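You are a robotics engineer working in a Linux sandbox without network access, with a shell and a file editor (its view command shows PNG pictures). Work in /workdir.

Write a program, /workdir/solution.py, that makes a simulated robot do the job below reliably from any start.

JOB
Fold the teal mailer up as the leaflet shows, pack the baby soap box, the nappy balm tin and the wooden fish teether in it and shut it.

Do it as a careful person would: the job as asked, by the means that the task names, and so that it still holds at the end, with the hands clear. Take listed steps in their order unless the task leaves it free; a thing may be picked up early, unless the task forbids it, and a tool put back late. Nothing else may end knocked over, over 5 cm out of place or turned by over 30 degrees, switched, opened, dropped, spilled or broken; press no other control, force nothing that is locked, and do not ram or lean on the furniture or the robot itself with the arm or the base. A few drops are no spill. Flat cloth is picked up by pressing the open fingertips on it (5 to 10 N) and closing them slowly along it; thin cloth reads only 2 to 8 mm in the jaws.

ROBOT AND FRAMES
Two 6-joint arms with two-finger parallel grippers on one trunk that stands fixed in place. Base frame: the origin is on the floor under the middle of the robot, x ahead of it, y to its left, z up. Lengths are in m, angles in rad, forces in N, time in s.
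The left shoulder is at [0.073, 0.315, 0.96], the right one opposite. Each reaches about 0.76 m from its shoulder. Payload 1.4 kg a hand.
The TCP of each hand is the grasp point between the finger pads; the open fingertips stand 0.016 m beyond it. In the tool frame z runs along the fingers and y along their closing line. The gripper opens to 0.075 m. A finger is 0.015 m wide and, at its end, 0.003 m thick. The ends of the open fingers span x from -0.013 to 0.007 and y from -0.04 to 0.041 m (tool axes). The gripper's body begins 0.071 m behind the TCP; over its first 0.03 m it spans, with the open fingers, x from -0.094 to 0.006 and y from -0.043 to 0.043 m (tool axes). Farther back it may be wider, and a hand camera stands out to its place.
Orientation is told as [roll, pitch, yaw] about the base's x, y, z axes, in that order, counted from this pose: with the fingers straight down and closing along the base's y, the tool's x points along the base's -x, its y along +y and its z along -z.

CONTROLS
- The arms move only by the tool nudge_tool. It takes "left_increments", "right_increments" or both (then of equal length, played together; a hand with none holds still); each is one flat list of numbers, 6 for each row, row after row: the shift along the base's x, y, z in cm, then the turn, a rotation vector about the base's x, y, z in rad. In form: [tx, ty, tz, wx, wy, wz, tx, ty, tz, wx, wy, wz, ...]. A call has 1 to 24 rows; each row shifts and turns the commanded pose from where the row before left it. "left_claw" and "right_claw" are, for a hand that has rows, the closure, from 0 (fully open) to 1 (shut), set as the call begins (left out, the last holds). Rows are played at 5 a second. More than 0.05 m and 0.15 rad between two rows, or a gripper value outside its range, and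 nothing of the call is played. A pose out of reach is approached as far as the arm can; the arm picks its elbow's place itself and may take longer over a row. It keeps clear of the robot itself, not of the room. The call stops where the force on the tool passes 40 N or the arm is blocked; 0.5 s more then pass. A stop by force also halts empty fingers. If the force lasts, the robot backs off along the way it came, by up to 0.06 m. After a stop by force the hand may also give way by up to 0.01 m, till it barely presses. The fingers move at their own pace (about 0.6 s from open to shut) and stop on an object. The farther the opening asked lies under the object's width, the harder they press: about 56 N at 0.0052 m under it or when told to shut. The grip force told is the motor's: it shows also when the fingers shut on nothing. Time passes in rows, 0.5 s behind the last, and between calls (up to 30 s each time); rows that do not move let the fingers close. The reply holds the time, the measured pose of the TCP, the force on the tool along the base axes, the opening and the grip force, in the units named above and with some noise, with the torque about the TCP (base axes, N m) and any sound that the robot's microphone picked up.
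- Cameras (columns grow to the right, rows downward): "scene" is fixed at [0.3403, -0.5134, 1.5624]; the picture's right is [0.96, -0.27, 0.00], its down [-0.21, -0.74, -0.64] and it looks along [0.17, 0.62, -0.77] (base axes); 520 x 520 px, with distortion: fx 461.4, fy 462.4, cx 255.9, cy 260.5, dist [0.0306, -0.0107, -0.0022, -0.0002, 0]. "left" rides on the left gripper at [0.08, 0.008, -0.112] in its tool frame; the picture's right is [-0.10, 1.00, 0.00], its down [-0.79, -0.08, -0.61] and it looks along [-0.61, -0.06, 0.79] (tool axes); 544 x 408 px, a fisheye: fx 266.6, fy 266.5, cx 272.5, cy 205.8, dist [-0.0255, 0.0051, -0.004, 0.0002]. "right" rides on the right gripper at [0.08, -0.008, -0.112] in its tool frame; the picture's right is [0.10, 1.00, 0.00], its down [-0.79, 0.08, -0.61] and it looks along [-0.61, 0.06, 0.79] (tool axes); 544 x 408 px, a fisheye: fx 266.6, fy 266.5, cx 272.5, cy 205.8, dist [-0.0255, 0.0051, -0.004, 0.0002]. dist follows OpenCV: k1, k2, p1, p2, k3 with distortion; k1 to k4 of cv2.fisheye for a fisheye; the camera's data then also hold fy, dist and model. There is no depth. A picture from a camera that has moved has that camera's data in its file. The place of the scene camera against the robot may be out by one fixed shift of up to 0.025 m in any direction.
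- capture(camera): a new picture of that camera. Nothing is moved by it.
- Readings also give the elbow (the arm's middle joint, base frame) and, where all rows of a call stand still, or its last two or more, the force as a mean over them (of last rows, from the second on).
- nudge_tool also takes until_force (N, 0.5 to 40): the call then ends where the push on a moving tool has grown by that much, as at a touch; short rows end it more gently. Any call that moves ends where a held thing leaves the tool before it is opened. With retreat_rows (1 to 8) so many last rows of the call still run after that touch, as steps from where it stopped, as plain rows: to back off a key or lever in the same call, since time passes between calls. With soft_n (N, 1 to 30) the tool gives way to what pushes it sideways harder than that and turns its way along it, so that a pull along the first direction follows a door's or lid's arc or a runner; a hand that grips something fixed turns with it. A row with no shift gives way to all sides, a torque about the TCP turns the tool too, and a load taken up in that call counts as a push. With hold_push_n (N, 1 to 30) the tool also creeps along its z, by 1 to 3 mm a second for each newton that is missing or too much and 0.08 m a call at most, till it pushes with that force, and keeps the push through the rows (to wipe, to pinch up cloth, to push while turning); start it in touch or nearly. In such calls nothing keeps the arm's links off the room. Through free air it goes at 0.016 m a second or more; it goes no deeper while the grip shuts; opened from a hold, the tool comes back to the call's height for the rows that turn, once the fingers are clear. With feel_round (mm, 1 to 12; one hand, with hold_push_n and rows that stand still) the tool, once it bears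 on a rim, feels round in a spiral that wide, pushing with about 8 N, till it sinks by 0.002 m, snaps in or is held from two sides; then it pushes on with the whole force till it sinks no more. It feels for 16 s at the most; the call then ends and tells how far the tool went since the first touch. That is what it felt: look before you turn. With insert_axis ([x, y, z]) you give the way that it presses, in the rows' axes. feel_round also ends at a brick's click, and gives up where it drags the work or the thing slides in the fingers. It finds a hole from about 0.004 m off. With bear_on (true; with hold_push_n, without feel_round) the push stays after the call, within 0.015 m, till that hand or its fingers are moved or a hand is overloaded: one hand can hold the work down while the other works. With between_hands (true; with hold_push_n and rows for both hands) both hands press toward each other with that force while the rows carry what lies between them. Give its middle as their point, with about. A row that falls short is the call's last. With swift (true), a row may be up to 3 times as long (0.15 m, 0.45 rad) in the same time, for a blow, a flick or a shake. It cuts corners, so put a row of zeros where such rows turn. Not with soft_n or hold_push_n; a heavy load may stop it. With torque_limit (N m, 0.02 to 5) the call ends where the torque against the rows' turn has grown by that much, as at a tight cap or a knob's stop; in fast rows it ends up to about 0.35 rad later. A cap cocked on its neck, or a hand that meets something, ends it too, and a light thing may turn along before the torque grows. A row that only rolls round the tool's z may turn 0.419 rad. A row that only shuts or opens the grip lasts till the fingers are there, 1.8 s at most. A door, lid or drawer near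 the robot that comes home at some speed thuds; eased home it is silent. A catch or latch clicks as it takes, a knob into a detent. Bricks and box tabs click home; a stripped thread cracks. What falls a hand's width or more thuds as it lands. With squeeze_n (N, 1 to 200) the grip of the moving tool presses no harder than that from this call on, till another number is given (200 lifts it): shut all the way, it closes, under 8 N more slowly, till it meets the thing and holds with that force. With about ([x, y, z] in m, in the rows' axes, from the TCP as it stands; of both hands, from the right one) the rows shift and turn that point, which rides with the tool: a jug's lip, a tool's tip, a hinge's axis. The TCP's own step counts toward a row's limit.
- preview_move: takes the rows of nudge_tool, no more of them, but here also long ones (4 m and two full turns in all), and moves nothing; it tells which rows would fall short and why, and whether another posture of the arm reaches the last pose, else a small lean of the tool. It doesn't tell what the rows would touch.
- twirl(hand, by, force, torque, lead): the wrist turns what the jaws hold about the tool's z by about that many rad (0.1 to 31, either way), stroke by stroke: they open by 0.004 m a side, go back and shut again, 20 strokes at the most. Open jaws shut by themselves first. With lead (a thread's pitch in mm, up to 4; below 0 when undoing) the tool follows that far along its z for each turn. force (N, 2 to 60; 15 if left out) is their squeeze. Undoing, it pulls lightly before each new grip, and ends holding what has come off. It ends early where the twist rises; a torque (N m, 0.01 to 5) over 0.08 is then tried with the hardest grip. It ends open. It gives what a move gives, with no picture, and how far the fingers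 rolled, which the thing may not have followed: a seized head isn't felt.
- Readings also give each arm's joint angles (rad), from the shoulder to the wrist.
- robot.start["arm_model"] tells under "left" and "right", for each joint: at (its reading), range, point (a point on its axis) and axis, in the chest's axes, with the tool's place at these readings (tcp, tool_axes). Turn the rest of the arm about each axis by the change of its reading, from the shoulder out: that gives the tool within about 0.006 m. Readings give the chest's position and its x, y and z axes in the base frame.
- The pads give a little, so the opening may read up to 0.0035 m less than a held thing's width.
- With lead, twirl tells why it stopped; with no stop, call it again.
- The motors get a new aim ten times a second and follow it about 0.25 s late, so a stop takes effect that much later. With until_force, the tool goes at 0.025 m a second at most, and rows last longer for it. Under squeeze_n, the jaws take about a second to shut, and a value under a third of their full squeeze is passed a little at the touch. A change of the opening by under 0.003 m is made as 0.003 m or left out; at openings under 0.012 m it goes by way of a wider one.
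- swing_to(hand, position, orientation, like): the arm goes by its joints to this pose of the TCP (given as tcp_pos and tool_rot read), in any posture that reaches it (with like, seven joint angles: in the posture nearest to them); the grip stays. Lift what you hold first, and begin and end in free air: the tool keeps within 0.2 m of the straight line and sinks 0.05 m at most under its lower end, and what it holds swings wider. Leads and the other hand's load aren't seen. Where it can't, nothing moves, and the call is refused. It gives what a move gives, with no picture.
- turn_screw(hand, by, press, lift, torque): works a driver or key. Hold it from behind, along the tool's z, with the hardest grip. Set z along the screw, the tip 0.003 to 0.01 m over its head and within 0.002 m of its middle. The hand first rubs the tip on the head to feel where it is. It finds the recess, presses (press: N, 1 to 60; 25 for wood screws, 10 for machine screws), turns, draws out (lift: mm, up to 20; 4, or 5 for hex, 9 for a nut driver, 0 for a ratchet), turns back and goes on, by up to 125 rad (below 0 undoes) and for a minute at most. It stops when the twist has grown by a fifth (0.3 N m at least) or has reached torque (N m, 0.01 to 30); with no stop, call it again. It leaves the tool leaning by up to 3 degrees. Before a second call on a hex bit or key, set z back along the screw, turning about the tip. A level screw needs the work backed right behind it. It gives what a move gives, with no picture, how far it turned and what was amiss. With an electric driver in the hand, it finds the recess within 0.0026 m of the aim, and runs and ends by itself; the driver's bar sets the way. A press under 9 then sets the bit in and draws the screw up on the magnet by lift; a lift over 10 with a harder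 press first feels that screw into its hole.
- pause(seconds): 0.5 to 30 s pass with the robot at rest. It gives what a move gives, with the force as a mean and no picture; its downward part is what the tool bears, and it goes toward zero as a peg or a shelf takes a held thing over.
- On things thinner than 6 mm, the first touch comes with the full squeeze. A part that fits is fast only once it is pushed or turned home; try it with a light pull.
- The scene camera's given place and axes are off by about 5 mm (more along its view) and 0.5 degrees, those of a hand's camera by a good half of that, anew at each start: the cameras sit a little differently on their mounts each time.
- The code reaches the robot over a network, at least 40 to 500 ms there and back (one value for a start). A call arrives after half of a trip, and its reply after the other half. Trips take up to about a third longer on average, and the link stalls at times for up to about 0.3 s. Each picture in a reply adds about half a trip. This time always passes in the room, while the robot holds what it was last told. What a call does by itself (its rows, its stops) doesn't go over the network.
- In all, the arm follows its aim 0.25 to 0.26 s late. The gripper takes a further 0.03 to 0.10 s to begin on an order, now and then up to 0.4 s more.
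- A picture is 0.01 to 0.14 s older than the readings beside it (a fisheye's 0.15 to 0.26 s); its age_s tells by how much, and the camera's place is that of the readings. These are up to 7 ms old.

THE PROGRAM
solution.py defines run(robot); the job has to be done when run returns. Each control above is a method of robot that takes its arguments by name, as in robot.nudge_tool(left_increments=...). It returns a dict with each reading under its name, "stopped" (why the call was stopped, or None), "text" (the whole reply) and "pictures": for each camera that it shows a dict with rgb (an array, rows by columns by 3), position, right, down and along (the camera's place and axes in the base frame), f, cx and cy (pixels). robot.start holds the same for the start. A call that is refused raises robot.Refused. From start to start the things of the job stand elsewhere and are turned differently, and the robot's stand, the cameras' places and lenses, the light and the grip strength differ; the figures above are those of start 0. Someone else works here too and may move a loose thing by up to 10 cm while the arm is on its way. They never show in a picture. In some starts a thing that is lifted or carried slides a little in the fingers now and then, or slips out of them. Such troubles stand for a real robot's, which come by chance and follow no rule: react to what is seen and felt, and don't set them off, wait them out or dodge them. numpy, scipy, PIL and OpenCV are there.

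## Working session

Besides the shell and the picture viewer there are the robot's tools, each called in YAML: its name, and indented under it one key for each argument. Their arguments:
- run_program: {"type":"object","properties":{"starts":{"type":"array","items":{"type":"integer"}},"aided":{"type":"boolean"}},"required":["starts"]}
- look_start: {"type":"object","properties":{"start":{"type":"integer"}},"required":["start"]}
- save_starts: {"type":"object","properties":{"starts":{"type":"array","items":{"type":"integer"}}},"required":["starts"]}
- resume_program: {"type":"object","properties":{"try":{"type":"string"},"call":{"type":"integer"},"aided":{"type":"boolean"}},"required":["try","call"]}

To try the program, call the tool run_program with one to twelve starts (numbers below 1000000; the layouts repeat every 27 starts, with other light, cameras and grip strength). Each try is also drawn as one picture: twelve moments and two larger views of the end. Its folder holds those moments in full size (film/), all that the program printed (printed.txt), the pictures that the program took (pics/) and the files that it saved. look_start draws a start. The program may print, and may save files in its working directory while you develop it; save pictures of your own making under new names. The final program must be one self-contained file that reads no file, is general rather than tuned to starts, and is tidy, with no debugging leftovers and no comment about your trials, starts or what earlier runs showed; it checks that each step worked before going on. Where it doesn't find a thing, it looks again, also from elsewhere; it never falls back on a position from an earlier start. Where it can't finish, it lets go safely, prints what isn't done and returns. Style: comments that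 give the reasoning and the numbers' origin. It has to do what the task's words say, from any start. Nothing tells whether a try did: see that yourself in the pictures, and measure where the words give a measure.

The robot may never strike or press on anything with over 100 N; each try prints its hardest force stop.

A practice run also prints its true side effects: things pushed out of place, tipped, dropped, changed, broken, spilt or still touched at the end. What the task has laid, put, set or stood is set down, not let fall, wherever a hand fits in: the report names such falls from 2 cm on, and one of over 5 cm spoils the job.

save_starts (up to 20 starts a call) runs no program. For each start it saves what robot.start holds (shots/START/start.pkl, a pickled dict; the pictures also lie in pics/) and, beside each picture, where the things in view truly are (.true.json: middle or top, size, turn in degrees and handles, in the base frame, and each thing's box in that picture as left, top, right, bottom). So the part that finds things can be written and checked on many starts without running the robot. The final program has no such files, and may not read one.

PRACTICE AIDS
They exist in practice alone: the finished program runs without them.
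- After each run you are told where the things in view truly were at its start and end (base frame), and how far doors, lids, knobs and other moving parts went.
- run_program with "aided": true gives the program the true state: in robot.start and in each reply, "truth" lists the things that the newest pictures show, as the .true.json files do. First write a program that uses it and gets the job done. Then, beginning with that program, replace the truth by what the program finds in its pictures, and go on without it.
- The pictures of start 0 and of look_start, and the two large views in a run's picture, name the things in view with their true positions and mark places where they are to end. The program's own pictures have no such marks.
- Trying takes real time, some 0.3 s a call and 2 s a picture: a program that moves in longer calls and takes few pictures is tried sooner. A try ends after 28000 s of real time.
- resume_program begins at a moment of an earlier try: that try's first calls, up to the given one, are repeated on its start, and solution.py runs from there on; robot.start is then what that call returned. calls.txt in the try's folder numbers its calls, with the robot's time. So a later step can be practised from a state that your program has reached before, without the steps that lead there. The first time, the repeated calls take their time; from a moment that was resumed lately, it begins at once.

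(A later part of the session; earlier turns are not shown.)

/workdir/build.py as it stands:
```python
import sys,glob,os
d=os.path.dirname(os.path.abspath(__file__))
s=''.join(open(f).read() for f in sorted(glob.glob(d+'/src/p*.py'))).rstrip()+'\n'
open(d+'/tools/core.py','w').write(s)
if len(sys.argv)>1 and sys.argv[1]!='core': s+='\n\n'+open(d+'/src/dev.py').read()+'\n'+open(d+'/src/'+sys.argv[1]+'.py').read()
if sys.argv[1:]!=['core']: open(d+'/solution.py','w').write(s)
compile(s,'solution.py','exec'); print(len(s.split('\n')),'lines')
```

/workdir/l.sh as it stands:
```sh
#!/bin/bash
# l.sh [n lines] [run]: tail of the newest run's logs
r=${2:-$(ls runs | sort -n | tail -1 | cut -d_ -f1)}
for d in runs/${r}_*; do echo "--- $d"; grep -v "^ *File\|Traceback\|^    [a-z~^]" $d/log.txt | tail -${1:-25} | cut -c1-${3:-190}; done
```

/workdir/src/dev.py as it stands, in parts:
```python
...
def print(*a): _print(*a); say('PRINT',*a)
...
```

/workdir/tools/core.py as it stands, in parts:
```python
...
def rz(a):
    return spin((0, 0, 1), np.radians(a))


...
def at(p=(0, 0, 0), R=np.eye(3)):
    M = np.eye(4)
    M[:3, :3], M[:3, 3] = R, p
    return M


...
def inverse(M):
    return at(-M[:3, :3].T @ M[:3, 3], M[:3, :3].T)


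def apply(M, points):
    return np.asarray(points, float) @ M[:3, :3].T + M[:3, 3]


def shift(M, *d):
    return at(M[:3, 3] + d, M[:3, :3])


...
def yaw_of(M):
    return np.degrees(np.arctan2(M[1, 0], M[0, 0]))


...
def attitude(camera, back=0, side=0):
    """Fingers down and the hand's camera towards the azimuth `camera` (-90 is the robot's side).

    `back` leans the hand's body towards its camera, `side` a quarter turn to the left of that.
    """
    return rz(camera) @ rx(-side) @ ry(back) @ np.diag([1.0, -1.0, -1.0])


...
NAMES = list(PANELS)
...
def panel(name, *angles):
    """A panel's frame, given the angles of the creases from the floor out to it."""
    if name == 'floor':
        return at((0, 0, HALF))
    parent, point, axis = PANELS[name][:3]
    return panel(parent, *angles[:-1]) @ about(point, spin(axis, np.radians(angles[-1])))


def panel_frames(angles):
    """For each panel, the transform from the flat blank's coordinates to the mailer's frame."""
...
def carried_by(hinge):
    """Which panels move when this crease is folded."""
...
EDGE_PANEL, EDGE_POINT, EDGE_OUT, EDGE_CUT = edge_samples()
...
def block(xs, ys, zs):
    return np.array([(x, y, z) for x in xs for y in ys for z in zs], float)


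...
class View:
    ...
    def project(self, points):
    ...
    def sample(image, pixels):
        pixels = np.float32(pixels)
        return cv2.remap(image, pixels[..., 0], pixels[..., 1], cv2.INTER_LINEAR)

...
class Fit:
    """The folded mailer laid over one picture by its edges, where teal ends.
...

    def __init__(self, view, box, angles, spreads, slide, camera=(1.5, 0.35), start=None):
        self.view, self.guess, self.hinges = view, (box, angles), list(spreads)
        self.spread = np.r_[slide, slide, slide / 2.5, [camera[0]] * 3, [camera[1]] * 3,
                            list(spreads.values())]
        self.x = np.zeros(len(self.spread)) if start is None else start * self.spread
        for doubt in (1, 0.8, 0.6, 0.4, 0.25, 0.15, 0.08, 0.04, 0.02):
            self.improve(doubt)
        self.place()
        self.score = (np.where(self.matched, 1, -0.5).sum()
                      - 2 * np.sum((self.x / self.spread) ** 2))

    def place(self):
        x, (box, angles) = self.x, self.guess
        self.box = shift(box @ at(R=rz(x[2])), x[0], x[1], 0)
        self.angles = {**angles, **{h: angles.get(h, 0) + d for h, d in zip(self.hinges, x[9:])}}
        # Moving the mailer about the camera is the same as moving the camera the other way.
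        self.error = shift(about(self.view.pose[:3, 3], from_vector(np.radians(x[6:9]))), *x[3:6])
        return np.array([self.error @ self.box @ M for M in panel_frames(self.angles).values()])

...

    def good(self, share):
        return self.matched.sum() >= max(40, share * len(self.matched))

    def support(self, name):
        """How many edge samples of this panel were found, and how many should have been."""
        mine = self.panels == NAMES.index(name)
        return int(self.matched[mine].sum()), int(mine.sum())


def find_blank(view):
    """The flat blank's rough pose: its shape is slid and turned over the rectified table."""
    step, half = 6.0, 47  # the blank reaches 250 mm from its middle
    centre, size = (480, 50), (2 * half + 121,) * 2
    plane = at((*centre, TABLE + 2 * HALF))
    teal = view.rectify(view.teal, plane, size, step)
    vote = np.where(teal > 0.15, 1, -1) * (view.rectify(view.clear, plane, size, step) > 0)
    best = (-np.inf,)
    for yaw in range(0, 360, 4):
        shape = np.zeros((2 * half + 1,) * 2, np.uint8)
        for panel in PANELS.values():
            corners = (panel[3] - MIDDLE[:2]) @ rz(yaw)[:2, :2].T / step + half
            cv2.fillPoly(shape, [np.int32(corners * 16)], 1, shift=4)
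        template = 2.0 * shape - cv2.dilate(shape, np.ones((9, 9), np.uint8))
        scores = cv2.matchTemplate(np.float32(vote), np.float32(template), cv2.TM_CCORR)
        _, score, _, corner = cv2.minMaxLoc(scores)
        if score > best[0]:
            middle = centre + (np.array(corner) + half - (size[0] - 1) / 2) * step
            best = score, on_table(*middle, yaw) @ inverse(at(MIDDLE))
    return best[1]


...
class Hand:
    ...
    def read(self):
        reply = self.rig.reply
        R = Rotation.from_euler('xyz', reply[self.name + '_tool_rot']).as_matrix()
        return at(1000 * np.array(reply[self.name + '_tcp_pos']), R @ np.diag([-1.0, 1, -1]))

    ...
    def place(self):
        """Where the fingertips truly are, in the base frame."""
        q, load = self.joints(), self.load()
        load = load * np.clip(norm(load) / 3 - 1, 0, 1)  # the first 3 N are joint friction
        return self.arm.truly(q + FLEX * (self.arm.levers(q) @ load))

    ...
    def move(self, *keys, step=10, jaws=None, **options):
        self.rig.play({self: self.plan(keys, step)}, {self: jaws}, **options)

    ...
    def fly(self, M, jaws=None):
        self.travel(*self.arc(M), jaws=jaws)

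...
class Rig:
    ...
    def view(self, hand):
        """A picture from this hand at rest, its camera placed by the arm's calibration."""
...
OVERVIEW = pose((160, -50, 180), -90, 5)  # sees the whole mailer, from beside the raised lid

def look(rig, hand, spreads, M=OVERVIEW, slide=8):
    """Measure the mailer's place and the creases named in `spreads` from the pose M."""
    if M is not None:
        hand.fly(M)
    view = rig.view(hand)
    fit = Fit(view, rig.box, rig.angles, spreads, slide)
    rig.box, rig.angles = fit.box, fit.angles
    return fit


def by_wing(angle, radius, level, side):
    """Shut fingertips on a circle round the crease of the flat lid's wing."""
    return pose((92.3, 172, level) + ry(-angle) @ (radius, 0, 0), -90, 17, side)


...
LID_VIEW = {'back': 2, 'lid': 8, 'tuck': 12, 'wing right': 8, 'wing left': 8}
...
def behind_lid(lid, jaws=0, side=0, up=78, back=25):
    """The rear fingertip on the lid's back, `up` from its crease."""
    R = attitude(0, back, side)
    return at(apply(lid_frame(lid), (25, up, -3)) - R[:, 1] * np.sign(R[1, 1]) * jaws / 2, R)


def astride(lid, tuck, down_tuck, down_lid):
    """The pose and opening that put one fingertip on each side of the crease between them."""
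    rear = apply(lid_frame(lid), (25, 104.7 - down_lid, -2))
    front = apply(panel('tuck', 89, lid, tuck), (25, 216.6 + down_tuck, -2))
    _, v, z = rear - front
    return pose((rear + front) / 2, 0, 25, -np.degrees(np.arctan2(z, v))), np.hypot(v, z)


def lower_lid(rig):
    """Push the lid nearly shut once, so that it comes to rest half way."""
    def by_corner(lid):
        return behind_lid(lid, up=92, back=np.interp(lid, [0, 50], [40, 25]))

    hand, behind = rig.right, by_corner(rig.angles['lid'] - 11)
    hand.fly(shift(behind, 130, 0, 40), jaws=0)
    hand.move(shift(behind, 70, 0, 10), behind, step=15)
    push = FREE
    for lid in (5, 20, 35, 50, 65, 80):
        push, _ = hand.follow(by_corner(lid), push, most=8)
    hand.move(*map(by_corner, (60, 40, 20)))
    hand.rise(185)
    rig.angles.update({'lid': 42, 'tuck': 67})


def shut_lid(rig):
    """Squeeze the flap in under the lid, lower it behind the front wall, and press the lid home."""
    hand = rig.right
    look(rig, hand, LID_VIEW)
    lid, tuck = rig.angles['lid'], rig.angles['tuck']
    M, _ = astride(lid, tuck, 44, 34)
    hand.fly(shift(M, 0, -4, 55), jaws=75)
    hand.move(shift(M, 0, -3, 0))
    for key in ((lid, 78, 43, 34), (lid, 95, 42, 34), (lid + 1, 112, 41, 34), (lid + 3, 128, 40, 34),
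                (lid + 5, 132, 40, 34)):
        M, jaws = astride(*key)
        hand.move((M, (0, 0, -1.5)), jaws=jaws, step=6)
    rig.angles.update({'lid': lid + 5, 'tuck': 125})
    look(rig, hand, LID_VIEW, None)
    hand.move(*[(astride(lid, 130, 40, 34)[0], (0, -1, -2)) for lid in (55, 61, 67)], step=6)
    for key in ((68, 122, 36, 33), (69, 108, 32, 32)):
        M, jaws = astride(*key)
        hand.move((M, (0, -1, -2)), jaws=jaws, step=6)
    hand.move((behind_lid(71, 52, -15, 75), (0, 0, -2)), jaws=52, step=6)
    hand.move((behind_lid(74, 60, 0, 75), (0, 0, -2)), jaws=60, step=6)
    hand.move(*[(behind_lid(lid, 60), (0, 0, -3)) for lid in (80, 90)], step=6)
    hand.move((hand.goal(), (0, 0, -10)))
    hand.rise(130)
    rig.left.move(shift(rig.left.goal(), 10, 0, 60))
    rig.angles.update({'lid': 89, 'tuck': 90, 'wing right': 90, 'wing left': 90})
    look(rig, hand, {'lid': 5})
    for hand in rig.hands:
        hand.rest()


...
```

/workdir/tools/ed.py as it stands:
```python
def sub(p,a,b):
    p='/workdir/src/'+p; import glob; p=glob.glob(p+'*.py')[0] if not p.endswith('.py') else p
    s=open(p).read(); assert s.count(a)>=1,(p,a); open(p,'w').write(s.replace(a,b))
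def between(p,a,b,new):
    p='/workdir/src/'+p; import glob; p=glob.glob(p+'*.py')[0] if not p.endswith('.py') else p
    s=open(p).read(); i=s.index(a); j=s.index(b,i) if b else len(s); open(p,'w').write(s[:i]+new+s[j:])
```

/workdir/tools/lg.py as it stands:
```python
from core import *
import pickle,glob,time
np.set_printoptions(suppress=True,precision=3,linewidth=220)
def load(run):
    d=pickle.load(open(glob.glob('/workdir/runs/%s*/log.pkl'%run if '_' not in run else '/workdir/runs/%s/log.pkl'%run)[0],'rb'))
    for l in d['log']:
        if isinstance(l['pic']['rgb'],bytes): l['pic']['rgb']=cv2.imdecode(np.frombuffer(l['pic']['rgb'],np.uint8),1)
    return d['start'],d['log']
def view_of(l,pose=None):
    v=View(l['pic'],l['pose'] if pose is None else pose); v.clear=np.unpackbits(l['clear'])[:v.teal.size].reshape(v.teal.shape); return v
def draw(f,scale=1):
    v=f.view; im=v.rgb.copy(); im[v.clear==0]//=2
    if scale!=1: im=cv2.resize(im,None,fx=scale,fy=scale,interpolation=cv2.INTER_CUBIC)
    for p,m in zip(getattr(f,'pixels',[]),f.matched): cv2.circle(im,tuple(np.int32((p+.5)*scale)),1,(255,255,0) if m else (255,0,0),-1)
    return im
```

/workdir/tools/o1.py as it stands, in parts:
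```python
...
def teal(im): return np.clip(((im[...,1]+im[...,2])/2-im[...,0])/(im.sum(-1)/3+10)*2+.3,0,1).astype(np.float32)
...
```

```bash
cd /workdir; ./l.sh 50
```

```text
--- runs/104_start13
resume 0.12477603936653861
==== fold_tuck at call 715, t=944, real 0
#722 touch left [ 97.3 -18.8  64.3] F [ 1. -2. 12.]
  #724 fold_tuck:1560 r [ 10 121 121] lag [15  6  4] F [-1 -6  2] op 2.0 wl=90 lid=-54 tuck=136 wr=16 box(1 2 0.3)
  #726 fold_tuck:1561 r [ 13  47 173] lag [12 -1 -5] F [-4  2  0] op 2.0 wl=90 lid=-12 tuck=82 wr=16 box(2 1 -0.3)
  #728 fold_tuck:1562 r [ 20  49 170] lag [ 5 -3 -2] F [-2  1 -2] op 30.0 wl=90 lid=-17 tuck=75 wr=16 box(2 1 -0.4)
  #730 fold_tuck:1562 r [ 59 -10 189] lag [ 1 -1  1] F [-3  3 -2] op 30.0 wl=90 lid=-18 tuck=71 wr=16 box(2 1 -0.4)
#733 look fold_tuck right 227/291 err (-1 1 -0.3) moved (1 2 -0.6) back 89/90 lid -16/-18 tuck 71/71 wr 17/16 wl 93/90 | off:  
==== lower_lid at call 735, t=971, real 31
  #737 lower_lid:1587 r [156 104 177] lag [-1 -1  0] F [ 0 -4 -1] op 0.0 wl=90 lid=-18 tuck=71 wr=16 box(0 0 0.0)
  #739 lower_lid:1588 r [ 25 102 140] lag [ 0  1 -2] F [ 1 -4 -1] op 0.0 wl=90 lid=-18 tuck=71 wr=16 box(0 0 0.0)
  #741 lower_lid:1591 r [ 25  59 151] lag [ 0 -7  0] F [-1  6  0] op 0.0 wl=90 tuck=71 wr=16 box(0 -2 -1.0)
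  #743 lower_lid:1591 r [ 24  33 148] lag [ 1 -5 -1] F [-1  5  0] op 0.0 wl=90 lid=13 tuck=71 wr=16 box(1 -3 -1.5)
  #745 lower_lid:1591 r [ 23   7 137] lag [ 2 -1  0] F [0 3 1] op 0.0 wl=90 lid=28 tuck=71 wr=16 box(1 -4 -1.9)
  #747 lower_lid:1591 r [ 23 -11 123] lag [ 2 -1 -1] F [ 2 -1  0] op 0.0 wl=90 lid=44 tuck=71 wr=15 box(1 -4 -2.1)
  #749 lower_lid:1591 r [ 23 -25 104] lag [ 2 -2 -2] F [-1  3  2] op 0.0 wl=90 lid=59 tuck=71 box(1 -4 -1.6)
  #751 lower_lid:1591 r [ 24 -34  82] lag [ 1 -1 -2] F [0 2 3] op 0.0 wl=90 lid=76 tuck=71 wr=-17 box(1 -4 -1.6)
  #753 lower_lid:1592 r [ 25  29 148] lag [ 0 -1 -1] F [ 1 -4 -1] op 0.0 wl=90 lid=39 tuck=71 box(1 -4 -2.1)
  #755 lower_lid:1593 r [ 25  29 183] lag [ 0 -1  2] F [-1  1 -2] op 0.0 wl=90 lid=39 tuck=71 box(1 -4 -2.1)
==== shut_lid at call 756, t=997, real 60
#759 look shut_lid right 270/351 err (0 1 -0.3) moved (2 -2 -2.0) back 92/91 lid 36/39 tuck 74/71 wr 13/-1 wl 90/90 | off:  
  #762 shut_lid:1603 r [ 25 -22 177] lag [ 0 -1  0] F [ 2 -4 -1] op 75.0 wl=90 lid=39 tuck=71 box(0 0 0.0)
  #764 shut_lid:1604 r [ 26 -23 124] lag [-1  0 -2] F [0 0 1] op 75.0 wl=90 lid=39 tuck=71 box(-0 0 0.1)
  #766 shut_lid:1608 r [ 27 -22 119] lag [-2  3  1] F [-1  2  1] op 63.0 wl=90 lid=41 tuck=74 box(-0 0 0.1)
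  #768 shut_lid:1608 r [ 27 -22 112] lag [-2  7  3] F [-1  2  0] op 55.5 wl=90 lid=46 tuck=83 box(-0 0 0.1)
  #770 shut_lid:1608 r [ 28 -22 106] lag [-3 11  4] F [-1  1  2] op 45.5 wl=90 lid=51 tuck=94 box(-0 0 0.1)
  #772 shut_lid:1608 r [ 29 -22  98] lag [-4 15  8] F [-2  0  2] op 36.7 wl=90 lid=58 tuck=108 box(-0 1 0.1)
  #774 shut_lid:1608 r [ 28 -22  95] lag [-3 14  9] F [-1 -3  3] op 34.0 wl=90 lid=60 tuck=112 box(-0 1 1.1)
#776 look shut_lid right 104/134 err (2 6 -0.1) moved (1 8 0.6) back 92/91? lid 42/60 tuck 109/112 wr -1/-1 wl 90/90 | off:  
  #779 shut_lid:1611 r [ 27 -26  70] lag [-2  6  6] F [ 1 -2  4] op 33.8 wl=90 lid=75 tuck=116 wr=-16 box(-1 3 1.4)
  #781 shut_lid:1614 r [ 27 -27  73] lag [-2  3  3] F [ 1 -1  0] op 37.2 wl=90 lid=71 tuck=111 wr=-13 box(-1 3 1.7)
  #783 shut_lid:1614 r [ 27 -30  75] lag [-2  1  2] F [-1 -1  1] op 42.0 wl=90 lid=71 tuck=102 wr=-12 box(-1 3 1.7)
  #785 shut_lid:1615 r [ 27 -37  82] lag [-2 -2 -1] F [ 1 -2  1] op 52.0 wl=90 lid=68 tuck=103 wr=-10 box(-1 3 1.7)
  #787 shut_lid:1616 r [ 26 -40  86] lag [-1 -6 -2] F [ 1 -2  4] op 60.0 wl=90 lid=70 tuck=102 wr=-11 box(-1 3 1.7)
  #789 shut_lid:1617 r [ 26 -46  66] lag [-1 -7 -2] F [0 1 4] op 60.0 wl=90 lid=85 tuck=94 wr=-25 box(-1 3 1.7)
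  #791 shut_lid:1618 r [ 26 -46  63] lag [-1 -7  1] F [-2  3  5] op 60.0 wl=90 lid=89 tuck=90 wr=-28 box(-1 3 1.7)
  #793 shut_lid:1619 r [ 28 -54 128] lag [-3  1  2] F [ 1  0 -1] op 60.0 wl=90 lid=86 tuck=93 wr=-26 box(-1 3 1.9)
  #795 shut_lid:1620 l [109 -18 126] lag [ 1 -2 -2] F [-1  0  0] op 0.0 wl=90 lid=86 tuck=93 wr=-26 box(-1 3 1.7)
#798 look shut_lid right 308/399 err (0 0 -0.5) moved (-1 3 1.3) lid 82/86 | off: wr 90/-25 
  #801 shut_lid:1624 l [108 -17 131] lag [ 1 -2 -1] F [ 0 -1 -1] op 0.0 wl=90 lid=86 tuck=93 wr=-26 box(0 0 0.0)
  #803 shut_lid:1624 l [344  -7 201] lag [ 0 -2 -1] F [-1 -1 -2] op 0.0 wl=90 lid=86 tuck=93 wr=-26 box(0 0 0.0)
  #805 shut_lid:1624 r [318 -43 201] lag [-4 -1 -1] F [ 0 -2 -1] op 60.0 wl=90 lid=86 tuck=93 wr=-26 box(0 0 0.0)
PRINT ok 805
```

```bash
cd /workdir; for r in 079 081 084; do echo "=== $r"; grep -v "unreach\|touch" runs/${r}_start9/printed.txt | cut -c1-130 | head -16; done
```

```text
=== 079
state 519.1_0.4453_0.0602_0.8696_0.4131_-0.2138_0.9065.pkl 0.0007 519.4
#5 repinch [-77  47 111] F [0 1 2] lid=4 wL=172 wR=82 tuck=1 box [-3  5] 4
#10 t e=[0. 2. 1.] f=[0.2 0.4 1.7] [ 25  38 206] F [0 5 1] lid=5 wL=172 wR=82 tuck=3 box [ 0 -1] -1
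#13 t e=[-0. -1. -0.] f=[0.1 0.8 2.6] [ 25  26 204] F [0 5 1] lid=5 wL=172 wR=82 tuck=8 box [-1 -5] -3
#17 t e=[ 1. -8. -4.] f=[-0.1  1.1  7.3] [ 24  17 197] F [1 4 5] lid=7 wL=172 wR=82 tuck=15 box [-1 -6] -4
#21 t e=[  2. -14.  -7.] f=[-0.1  4.7  8.9] [ 23  14 183] F [-1  9  9] lid=10 wL=172 wR=82 tuck=19 box [-3 -9] -6
#25 t e=[  2. -20. -13.] f=[-0.9  6.8  7.3] [ 23  19 170] F [ 2  7 13] lid=10 wL=172 wR=82 tuck=28 box [-3 -9] -6
#29 t e=[  5. -22. -19.] f=[-0.7  8.6  5.1] [ 20  28 158] F [ 3  2 17] lid=10 wL=172 wR=82 tuck=39 box [-3 -9] -6
#33 t e=[  5. -21. -24.] f=[-1.   9.3  3.5] [ 20  40 150] F [ 2 -2 21] lid=9 wL=172 wR=82 tuck=49 box [-3 -9] -6
#35 off [ 26   0 215] F [ 1 -2 -1] lid=4 wL=172 wR=82 tuck=25 box [ -1 -14] -3
#39 free [-171   13  153] F [ 1  0 -1] lid=0 wL=104 wR=82 tuck=25 box [  0 -13] -3
#42 in [-62  19 115] F [-2 -2  0] lid=0 wL=104 wR=82 tuck=25 box [0 0] 0
#44 hook [-110   21  114] F [ 3  0 -1] lid=-1 wL=66 wR=82 tuck=25 box [-8  1] 0
#46 out [-70 -39 129] F [ 0  1 -2] lid=-2 wL=84 wR=82 tuck=25 box [-8  1] 0
#57 hold [121  -9 220] F [0 0 0] lid=-2 wL=84 wR=82 tuck=25 box [-8  1] 0
calls 57 {'F': 90, 'B': 90, 'lid': -2, 'tuck': 25, 'eFR': 90, 'eBR': 90, 'oR': 90, 'tR': 92, 'iR': 87, 'wR': 82, 'eFL': 90, 'eBL':
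=== 081
state 561.8_0.3443_0.0879_0.8184_0.3470_-0.0820_0.9436.pkl 0.0004 562.0
#5 on [ 25  46 186] F [0 1 1] lid=-10 wL=89 wR=85 tuck=67 box [0 0] 0
#7 c e=[-0.  3.  4.] f=[0.3 0.3 1.3] [ 25  11 172] F [-2  2  2] lid=5 wL=89 wR=85 tuck=75 box [0 0] 0
#9 c e=[ 0. -2.  0.] f=[0.4 0.6 0.8] [ 25 -14 157] F [-1  3  3] lid=19 wL=89 wR=85 tuck=81 box [0 0] 0
#11 c e=[-0. -0.  0.] f=[0.4 0.6 0.6] [ 25 -35 128] F [0 0 2] lid=34 wL=89 wR=85 tuck=95 box [0 0] 0
#13 c e=[ 1.  0. -0.] f=[0.4 0.7 0.7] [ 24 -40 104] F [ 0 -1  5] lid=38 wL=89 wR=87 tuck=110 box [0 0] 0
#15 c e=[-3. -0.  1.] f=[0.1 0.4 0.3] [ 28 -37  86] F [0 0 2] lid=10 wL=89 wR=85 tuck=67 box [0 0] 0
#17 c e=[-1. -0.  1.] f=[-0.   0.2  0.2] [ 26 -38  77] F [1 1 2] lid=10 wL=89 wR=85 tuck=67 box [0 0] 0
#19 c e=[-1. -1.  1.] f=[ 0.  -0.4 -0.3] [ 26 -40  67] F [ 1 -1  2] lid=10 wL=89 wR=85 tuck=67 box [0 0] 0
#23 off [ 25 -65  76] F [-1  1  0] lid=? wL=89 wR=85 tuck=67 box [0 0] 1
#27 down [ 25 -23  84] F [0 0 3] lid=9 wL=89 wR=85 tuck=115 box [0 0] 0
#29 down [ 26 -26  70] F [ 1 -1  4] lid=16 wL=89 wR=85 tuck=124 box [0 0] 0
#31 down [ 24 -23  67] F [ 1 -2  9] lid=15 wL=89 wR=85 tuck=129 box [0 0] 0
#33 press [ 31 -33  56] F [-1 -3  5] lid=? wL=89 wR=85 tuck=130 box [0 0] 1
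#35 off [ 25 -24 119] F [ 0  0 -1] lid=5 wL=89 wR=85 tuck=72 box [0 0] 0
#38 end [ 26 -25 120] F [0 0 0] lid=4 wL=89 wR=85 tuck=72 box [-7 -3] 1
=== 084
state 586.9_0.3440_0.0876_0.8183_0.4035_-0.0430_0.9451.pkl 0.0009 587.1
62.59889769444313
#4 on [ 26 -28 123] F [1 1 1] lid=42 wL=89 wR=87 tuck=67 box [0 0] 0
#9 42 75 op58 e=[-1.  2.  1.] f=[-0.1  1.5  0.8] [ 26 -24 119] F [ 0 -1  0] lid=43 wL=89 wR=88 tuck=71 box [1 0] 0
#12 42 90 op51 e=[-1.  2.  0.] f=[-0.2  1.8  0.6] [ 26 -20 116] F [-1  1  1] lid=45 wL=89 wR=88 tuck=85 box [1 0] 0
#17 43 108 op42 e=[-2.  1. -0.] f=[-1.4  3.3 -0.4] [ 27 -15 111] F [0 0 2] lid=48 wL=89 wR=88 tuck=102 box [0 1] 1
#20 45 125 op34 e=[ 1. -0. -1.] f=[-1.4  3.5 -0.9] [ 24 -11 108] F [-1  0  1] lid=52 wL=89 wR=88 tuck=108 box [-3  9] 5
#24 52 125 op34 e=[ 1. -1. -3.] f=[-1.5  3.8 -2.9] [ 24 -15 102] F [ 1 -1  4] lid=56 wL=89 wR=88 tuck=108 box [-3  9] 5
#28 59 123 op34 e=[ 1.  0. -2.] f=[-1.2  3.4 -3.5] [ 24 -21  92] F [ 2 -2  2] lid=61 wL=89 wR=88 tuck=106 box [-3  9] 5
#31 66 118 op35 e=[ 1. -1. -2.] f=[-1.1  3.2 -3.7] [ 24 -25  84] F [ 0 -1  4] lid=68 wL=89 wR=88 tuck=102 box [-3  9] 5
#35 open [ 25 -34  87] F [ 2 -2  3] lid=68 wL=89 wR=88 tuck=102 box [-3  9] 5
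#37 open [ 24 -42  89] F [ 1 -1  2] lid=68 wL=89 wR=88 tuck=102 box [-3  9] 5
#39 down [ 24 -48  79] F [1 2 2] lid=74 wL=89 wR=88 tuck=101 box [-3  9] 5
#41 down [ 23 -51  67] F [0 3 2] lid=84 wL=89 wR=89 tuck=95 box [-3  9] 5
#43 press [ 28 -58  60] F [-1  2  3] lid=90 wL=89 wR=89 tuck=90 box [-3  9] 5
#45 off [ 27 -59 121] F [ 0 -1 -2] lid=90 wL=89 wR=89 tuck=90 box [-3  9] 5
```

```bash
cd /workdir/tools; python3 - <<'E'
from ed import *
between('p8','def astride(','def lower_lid(','''def astride(lid, tuck, down_tuck, tilt, jaws):
    """The front fingertip on the flap's back, and the other finger beyond the lid's corner."""
    R = attitude(0, 25, -tilt)
    front = apply(panel('tuck', 89, lid, tuck), (25, 216.6 + down_tuck, -2))
    return at(front + R[:, 1] * np.sign(R[1, 1]) * jaws / 2, R)


''')
between('p8',"    M, _ = astride(lid, tuck, 44, 34)","    hand.move((behind_lid(71, 52","""    hand.fly(shift(astride(lid, tuck, 41, 0, 75), 0, 0, 45), jaws=75)
    hand.move(astride(lid, tuck, 41, 0, 75))
    # One finger folds the flap until the corner is a sharp wedge; a blunt one would slip away
    # downwards from a squeeze. The pushes are what the crease takes at each angle.
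    for tuck, tilt, jaws, push in ((85, 3, 70, 1), (102, 8, 62, 1.5), (118, 14, 54, 2), (130, 20, 44, 2)):
        inward = panel('tuck', 89, 45, tuck)[:3, 2]
        hand.move((astride(45, tuck, 41, tilt, jaws), push * inward), jaws=jaws, step=6)
    hand.move((astride(46, 137, 41, 24, 35), (0, 1, 0)), jaws=35, step=6)
    hand.move(astride(47, 141, 41, 27, 28), jaws=28, step=6)
    rig.angles.update({'lid': 48, 'tuck': 135})
    look(rig, hand, LID_VIEW, None)
    hand.move(*[(astride(lid, 140, 41, lid - 22, 28), (0, -0.5, -2)) for lid in (54, 60, 67)], step=6)
    for key in ((68, 127, 38, 38, 35), (69, 110, 33, 28, 44)):
        hand.move((astride(*key), (0, -0.5, -2)), jaws=key[-1], step=6)
""")
between('p6',"def look(","def by_wing(",'''def look(rig, hand, spreads, M=OVERVIEW, slide=8):
    """Measure the mailer's place and the creases named in `spreads` from the pose M."""
    if M is not None:
        hand.fly(M)
    fit = measure(rig.view(hand), rig.box, rig.angles, spreads, slide)
    rig.box, rig.angles = fit.box, fit.angles
    return fit


''')
sub('p3_view',"def find_blank(view):",'''def likely_places(view, box, angles):
    """Where else the mailer may stand: the places at which most of its faces fall on teal."""
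    frames = np.array(list(panel_frames(angles).values()))[EDGE_PANEL[::2]]
    inside = (EDGE_POINT - 5 * EDGE_OUT)[::2]
    points = np.einsum('nij,nj->ni', frames[:, :3, :3], inside) + frames[:, :3, 3]
    vote = np.float32(np.where(view.teal > 0.15, 1, -2) * (view.clear > 0))
    moves = block(range(-120, 121, 10), range(-120, 121, 10), [0])
    best = []
    for turn in range(-40, 41, 8):
        M = box @ at(R=rz(turn))
        scores = view.sample(vote, view.project(apply(M, points) + moves[:, None])).sum(1)
        best.append((scores.max(), shift(M, *moves[scores.argmax()])))
    return [M for _, M in sorted(best, key=lambda hit: -hit[0])[:3]]


def measure(view, box, angles, spreads, slide):
    """The best fit from several first guesses, since one fit finds only edges that are near."""
    def better(fit, others):
        other = max(others, key=lambda other: other.score)
        return other if other.score > fit.score + 5 else fit

    fit = Fit(view, box, angles, spreads, slide)
    if not fit.good(0.7):
        fit = better(fit, [Fit(view, M, angles, spreads, 8) for M in likely_places(view, box, angles)])
    for hinge in NAMES:
        if hinge in spreads and spreads[hinge] > 4:
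            found, due = fit.support(hinge)
            if found < 0.8 * due or due < 8:
                guesses = angles.get(hinge, 0) + spreads[hinge] * np.array([-6, -4, -2, 2, 4, 6])
                fit = better(fit, [Fit(view, fit.box, {**fit.angles, hinge: guess}, spreads, slide)
                                   for guess in guesses])
    return fit


def find_blank(view):''')
sub('p3_view','''        self.score = (np.where(self.matched, 1, -0.5).sum()
                      - 2 * np.sum((self.x / self.spread) ** 2))
''','''        self.score = np.where(self.matched, 1, -0.5).sum()
''')
sub('p3_view','''        """How many edge samples of this panel were found, and how many should have been."""
        mine = self.panels == NAMES.index(name)
''','''        """How many edge samples that turn with this crease were found, and how many were due."""
        mine = carried_by(name)[self.panels]
''')
sub('p3_view',", camera=(1.5, 0.35), start=None):",", camera=(1.5, 0.35)):")
sub('p3_view',"np.zeros(len(self.spread)) if start is None else start * self.spread","np.zeros(len(self.spread))")
E
cd ..; python3 build.py core; cd tools; cat > m1.py <<'E'
from lg import *
import sys
def short(n): return ''.join(w[0] for w in n.split()) if ' ' in n else n[:5]
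def rel(A,B):
    d=inverse(A)@B; return '(%.0f %.0f %.1f)'%(d[0,3],d[1,3],yaw_of(d))
for run in sys.argv[1:]:
    st,log=load(run)
    for l in log:
        if 'spreads' not in l or l['box'] is None: continue
        v=view_of(l); box,ang=l['guess']; t=time.time()
        f0=Fit(v,box,ang,l['spreads'],l['slide']); f=measure(v,box,ang,l['spreads'],l['slide']); T=l['G']@l['box']
        bad=[h for h in l['spreads'] if abs(f.angles[h]-l['ang'].get(h,0))>5]
        if f.score!=f0.score or bad or not f.good(.75):
            print(run,l['n'],l['tag'],'%.1fs'%(time.time()-t),'%d/%d->%d/%d'%(f0.matched.sum(),len(f0.matched),f.matched.sum(),len(f.matched)),rel(T,f.box),' '.join('%s %d>%d/%d%s%s'%(short(h),f0.angles[h],f.angles[h],l['ang'].get(h,0),'' if h in l['seen'] else '?',list(f.support(h))) for h in l['spreads'] if h in bad or abs(f0.angles[h]-f.angles[h])>3))
E
python3 m1.py 090_start6 090_start13 091_start13 092_start13 095_start13 096_start13 097_start13 099_start13 102_start13 103_start13 104_start13
```

```text
1711 lines
090_start6 298 raise_back 1.4s 198/209->206/217 (-0 1 0.2) bel -40>-160/-41[8, 8]
090_start13 277 raise_back 1.4s 196/205->204/214 (-0 1 0.2) bel -40>-160/-40[9, 9]
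091_start13 305 raise_front 1.5s 208/215->208/215 (1 2 0.1) ber -23>-23/-17[2, 2] bel -22>-22/-31?[3, 3]
091_start13 310 fold_ears 0.8s 209/214->209/214 (-1 3 0.4) bel -25>-25/-31?[6, 6]
091_start13 357 roll_side 2.6s 127/187->161/226 (0 2 0.2) ol 91>49/78?[33, 73] tl 89>140/13[13, 47] il 90>104/1[11, 40]
092_start13 310 fold_ears 0.8s 208/213->208/213 (-1 4 0.4) bel -24>-24/-31?[6, 6]
092_start13 392 roll_side 3.4s 123/181->156/214 (-0 2 0.4) ol 91>51/78?[32, 61] tl 89>150/15[12, 40] il 90>95/1[11, 37]
095_start13 310 fold_ears 0.9s 210/214->210/214 (-1 4 0.4) bel -25>-25/-31?[6, 6]
095_start13 327 fold_ears 0.9s 283/315->300/319 (1 2 0.2) fel 84>64/66[11, 13]
095_start13 347 roll_side 1.4s 211/306->213/284 (1 2 0.0) ol 90>56/0[1, 36]
095_start13 390 roll_side 3.1s 106/181->136/208 (11 3 0.3) back 88>75/77[19, 32] lid -24>-28/-24[19, 23] ol 85>83/0?[30, 65] tl 90>83/25?[14, 29] il 90>103/-1?[12, 23]
096_start13 310 fold_ears 0.8s 210/214->210/214 (-1 4 0.4) bel -25>-25/-31?[6, 6]
096_start13 340 fold_ears 0.8s 270/293->284/300 (-0 4 0.4) fel 84>66/69[11, 13]
096_start13 360 roll_side 1.3s 211/308->212/286 (1 2 -0.0) ol 90>56/0[1, 37]
096_start13 403 roll_side 3.6s 113/176->121/180 (13 2 0.8) lid -32>-32/-24[19, 25] ol 86>83/0?[19, 43] tl 90>50/25?[1, 7] il 90>90/1?[0, 1]
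097_start13 310 fold_ears 0.8s 210/214->210/214 (-1 4 0.4) bel -25>-25/-31?[6, 6]
097_start13 390 roll_side 1.9s 114/176->153/164 (1 2 -0.2) ol 89>51/51?[48, 50] tl 89>29/50[20, 21] il 90>86/59[20, 21]
099_start13 403 roll_side 1.6s 160/176->181/199 (1 2 0.1) tl 90>103/85[22, 27] il 90>83/93[22, 23]
099_start13 408 fold_ears 2.7s 11/356->5/273 (-145 -89 49.5) 
102_start13 508 roll_side 0.9s 163/179->187/202 (0 2 0.1) tr 90>112/93[23, 27] ir 90>73/85[22, 23]
102_start13 733 fold_tuck 3.1s 253/322->275/325 (-1 1 -0.3) tuck 67>138/66[25, 29] wl 83>39/82[6, 10]
103_start13 759 shut_lid 2.8s 177/289->269/312 (0 1 -0.2) lid 40>-6/-5[77, 82] tuck 67>132/57[34, 37] wr 79>51/16[1, 2] wl 82>84/90[8, 8]
103_start13 781 shut_lid 0.9s 261/320->315/373 (-1 1 -0.2) tuck 57>126/57[28, 30]
103_start13 797 shut_lid 0.9s 255/301->309/360 (-1 1 -0.4) tuck 57>127/57[32, 34]
104_start13 733 fold_tuck 0.9s 227/291->247/312 (-0 1 -0.3) tuck 70>137/71[16, 16]
104_start13 759 shut_lid 3.0s 270/351->280/357 (1 1 -0.3) wr 13>54/0[26, 42]
104_start13 776 shut_lid 2.2s 104/134->169/217 (2 5 -0.1) lid 42>88/59[79, 83]
```

```bash
cd /workdir/tools; python3 - <<'E'
from ed import *
sub('p3_view','''        self.place()
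        self.score = np.where(self.matched, 1, -0.5).sum()
''','''        self.stray = self.stray_pixels(self.place())
        self.score = np.where(self.matched, 0.3, -1).sum() - self.stray / 25
''')
sub('p3_view','''    def good(self, share):''','''    def stray_pixels(self, frames):
        """How many pixels are teal without card to explain them, or the other way round."""
        M = frames[EDGE_PANEL]
        pixels = self.view.project(np.einsum('nij,nj->ni', M[:, :3, :3], EDGE_POINT) + M[:, :3, 3])
        card = np.zeros_like(self.view.clear)
        for k in range(len(NAMES)):
            cv2.fillPoly(card, [np.int32(16 * np.clip(pixels[EDGE_PANEL == k], -2000, 2000))], 1, shift=4)
        wrong = (card ^ (self.view.teal > 0.12)) & self.view.clear
        return int(cv2.morphologyEx(wrong, cv2.MORPH_OPEN, np.ones((4, 4), np.uint8)).sum())

    def good(self, share):''')
between('p3_view','    def better(fit, others):','def find_blank(','''    def better(fit, others):
        other = max(others, key=lambda other: other.score)
        return other if other.score > fit.score + 9 else fit

    fit = Fit(view, box, angles, spreads, slide)
    if not fit.good(0.7):
        fit = better(fit, [Fit(view, M, angles, spreads, 8) for M in likely_places(view, box, angles)])
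    for _ in range(3):
        before = fit
        for hinge in sorted(spreads, key=NAMES.index):
            found, due = fit.support(hinge)
            if spreads[hinge] > 4 and (due - found > max(5, 0.25 * due) or due < 8):
                fit = better(fit, [Fit(view, fit.box, {**fit.angles, hinge: guess}, spreads, slide)
                                   for guess in range(-45, 130, 18)])
        if fit is before:
            break
    return fit


''')
sub('p3_view',"    def better(fit, others):","    def better(fit, others):")
s=open('m1.py').read()
s=s.replace("list(f.support(h)))","list(f0.support(h))+list(f.support(h)))").replace("rel(T,f.box),","'stray',f0.stray,f.stray,'gain %d'%(f.score-f0.score),rel(T,f.box),")
open('m1.py','w').write(s)
E
cd ..; python3 build.py core; cd tools; python3 m1.py 090_start6 091_start13 092_start13 095_start13 096_start13 097_start13 099_start13 102_start13 103_start13 104_start13
```

```text
1723 lines
091_start13 305 raise_front 2.5s 208/215->208/215 stray 183 183 gain 0 (1 2 0.1) ber -23>-23/-17[2, 2, 2, 2] bel -22>-22/-31?[3, 3, 3, 3]
091_start13 310 fold_ears 1.3s 209/214->209/214 stray 154 154 gain 0 (-1 3 0.4) bel -25>-25/-31?[6, 6, 6, 6]
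091_start13 357 roll_side 8.6s 127/187->167/236 stray 3649 1106 gain 104 (-1 2 -0.1) ol 91>19/78?[13, 40, 39, 83] tl 89>81/13[2, 3, 24, 50] il 90>91/1[0, 0, 12, 30]
092_start13 310 fold_ears 1.3s 208/213->208/213 stray 146 146 gain 0 (-1 4 0.4) bel -24>-24/-31?[6, 6, 6, 6]
092_start13 392 roll_side 8.5s 123/181->166/240 stray 3668 1083 gain 100 (-2 1 0.2) ol 91>19/78?[13, 40, 42, 82] tl 89>81/15[3, 3, 28, 49] il 90>91/1[0, 0, 15, 28]
095_start13 310 fold_ears 1.3s 210/214->210/214 stray 157 157 gain 0 (-1 4 0.4) bel -25>-25/-31?[6, 6, 6, 6]
095_start13 327 fold_ears 1.4s 283/315->302/319 stray 310 310 gain 20 (1 2 0.2) fel 84>62/66[2, 8, 11, 13]
095_start13 347 roll_side 3.2s 211/306->259/316 stray 16536 901 gain 677 (1 2 0.1) ol 90>4/0[8, 63, 46, 67]
095_start13 390 roll_side 6.2s 106/181->174/224 stray 8901 336 gain 388 (-0 2 -0.2) back 88>77/77[2, 28, 23, 57] ol 85>1/0?[18, 42, 62, 67] tl 90>-28/25?[0, 5, 43, 43] il 90>49/-1?[0, 0, 41, 41]
096_start13 310 fold_ears 1.3s 210/214->210/214 stray 157 157 gain 0 (-1 4 0.4) bel -25>-25/-31?[6, 6, 6, 6]
096_start13 340 fold_ears 1.4s 270/293->285/299 stray 366 366 gain 13 (-0 4 0.4) fel 84>67/69[2, 8, 11, 13]
096_start13 360 roll_side 3.3s 211/308->251/315 stray 16327 799 gain 666 (2 3 0.1) ol 90>5/0[9, 64, 38, 66]
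096_start13 403 roll_side 7.5s 113/176->177/221 stray 8167 365 gain 350 (-1 1 0.1) lid -32>-28/-24[18, 25, 21, 23] ol 86>2/0?[13, 41, 61, 67] tl 90>-33/25?[0, 5, 43, 43] il 90>60/1?[0, 0, 41, 41]
097_start13 310 fold_ears 1.4s 210/214->210/214 stray 157 157 gain 0 (-1 4 0.4) bel -25>-25/-31?[6, 6, 6, 6]
097_start13 390 roll_side 3.0s 114/176->154/161 stray 2685 150 gain 168 (2 2 -0.0) ol 89>52/51?[5, 40, 46, 48] tl 89>15/50[0, 4, 35, 36] il 90>96/59[0, 0, 20, 20]
099_start13 408 fold_ears 7.9s 11/356->5/277 stray 89293 55923 gain 1405 (-145 -89 49.5) back 86>45/87[4, 58, 0, 43]
102_start13 733 fold_tuck 7.1s 253/322->268/319 stray 6042 5991 gain 24 (-1 2 -0.4) tuck 67>118/66[9, 33, 27, 32]
103_start13 759 shut_lid 6.7s 177/289->132/281 stray 13438 7247 gain 197 (-39 118 0.6) lid 40>39/-5[1, 88, 79, 94] tuck 67>75/57[0, 28, 39, 44] wr 79>-26/16[1, 29, 2, 2] wl 82>82/90[0, 0, 0, 8]
103_start13 781 shut_lid 1.5s 261/320->312/373 stray 5619 5619 gain 13 (-1 1 -0.2) tuck 57>116/57[0, 0, 29, 33]
104_start13 759 shut_lid 7.6s 270/351->252/306 stray 3009 2974 gain 23 (0 1 -0.4) wr 13>9/0[16, 37, 0, 0]
104_start13 776 shut_lid 3.9s 104/134->146/169 stray 8099 8067 gain 20 (2 6 -0.3) lid 42>57/59[15, 26, 59, 63]
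```

```bash
cd /workdir; ls; wc -l src/*.py; ls tools; ls runs 2>/dev/null | tail -5
```

```text
build.py
l.sh
pics
runs
shots
solution.py
src
start0
tools
v
  141 src/dev.py
  115 src/p0_head.py
  109 src/p1_mailer.py
  101 src/p2_arm.py
  233 src/p3_view.py
   77 src/p3b_things.py
   56 src/p3c_calibration.py
  254 src/p4_hand.py
  266 src/p5_table.py
  251 src/p6_fold.py
   61 src/p7_pack.py
  147 src/p8_close.py
   52 src/p9_run.py
    2 src/x_all.py
   23 src/x_cal.py
   13 src/x_t.py
 1901 total
__pycache__
base.py
box.py
c1.py
c10.py
c11.py
c2.py
c3.py
c4.py
c5.py
c6.py
c7.py
c8.py
c9.py
cam.py
core.py
dev.py
ed.py
flat.py
geo.py
l1.py
l2.py
l3.py
l4.py
l5.py
l6.py
lg.py
m1.py
mo.py
mock.py
mont.py
o1.py
r1.py
rg.py
sh.py
steps.py
t1.py
t2.py
100_start13
101_start13
102_start13
103_start13
104_start13
```

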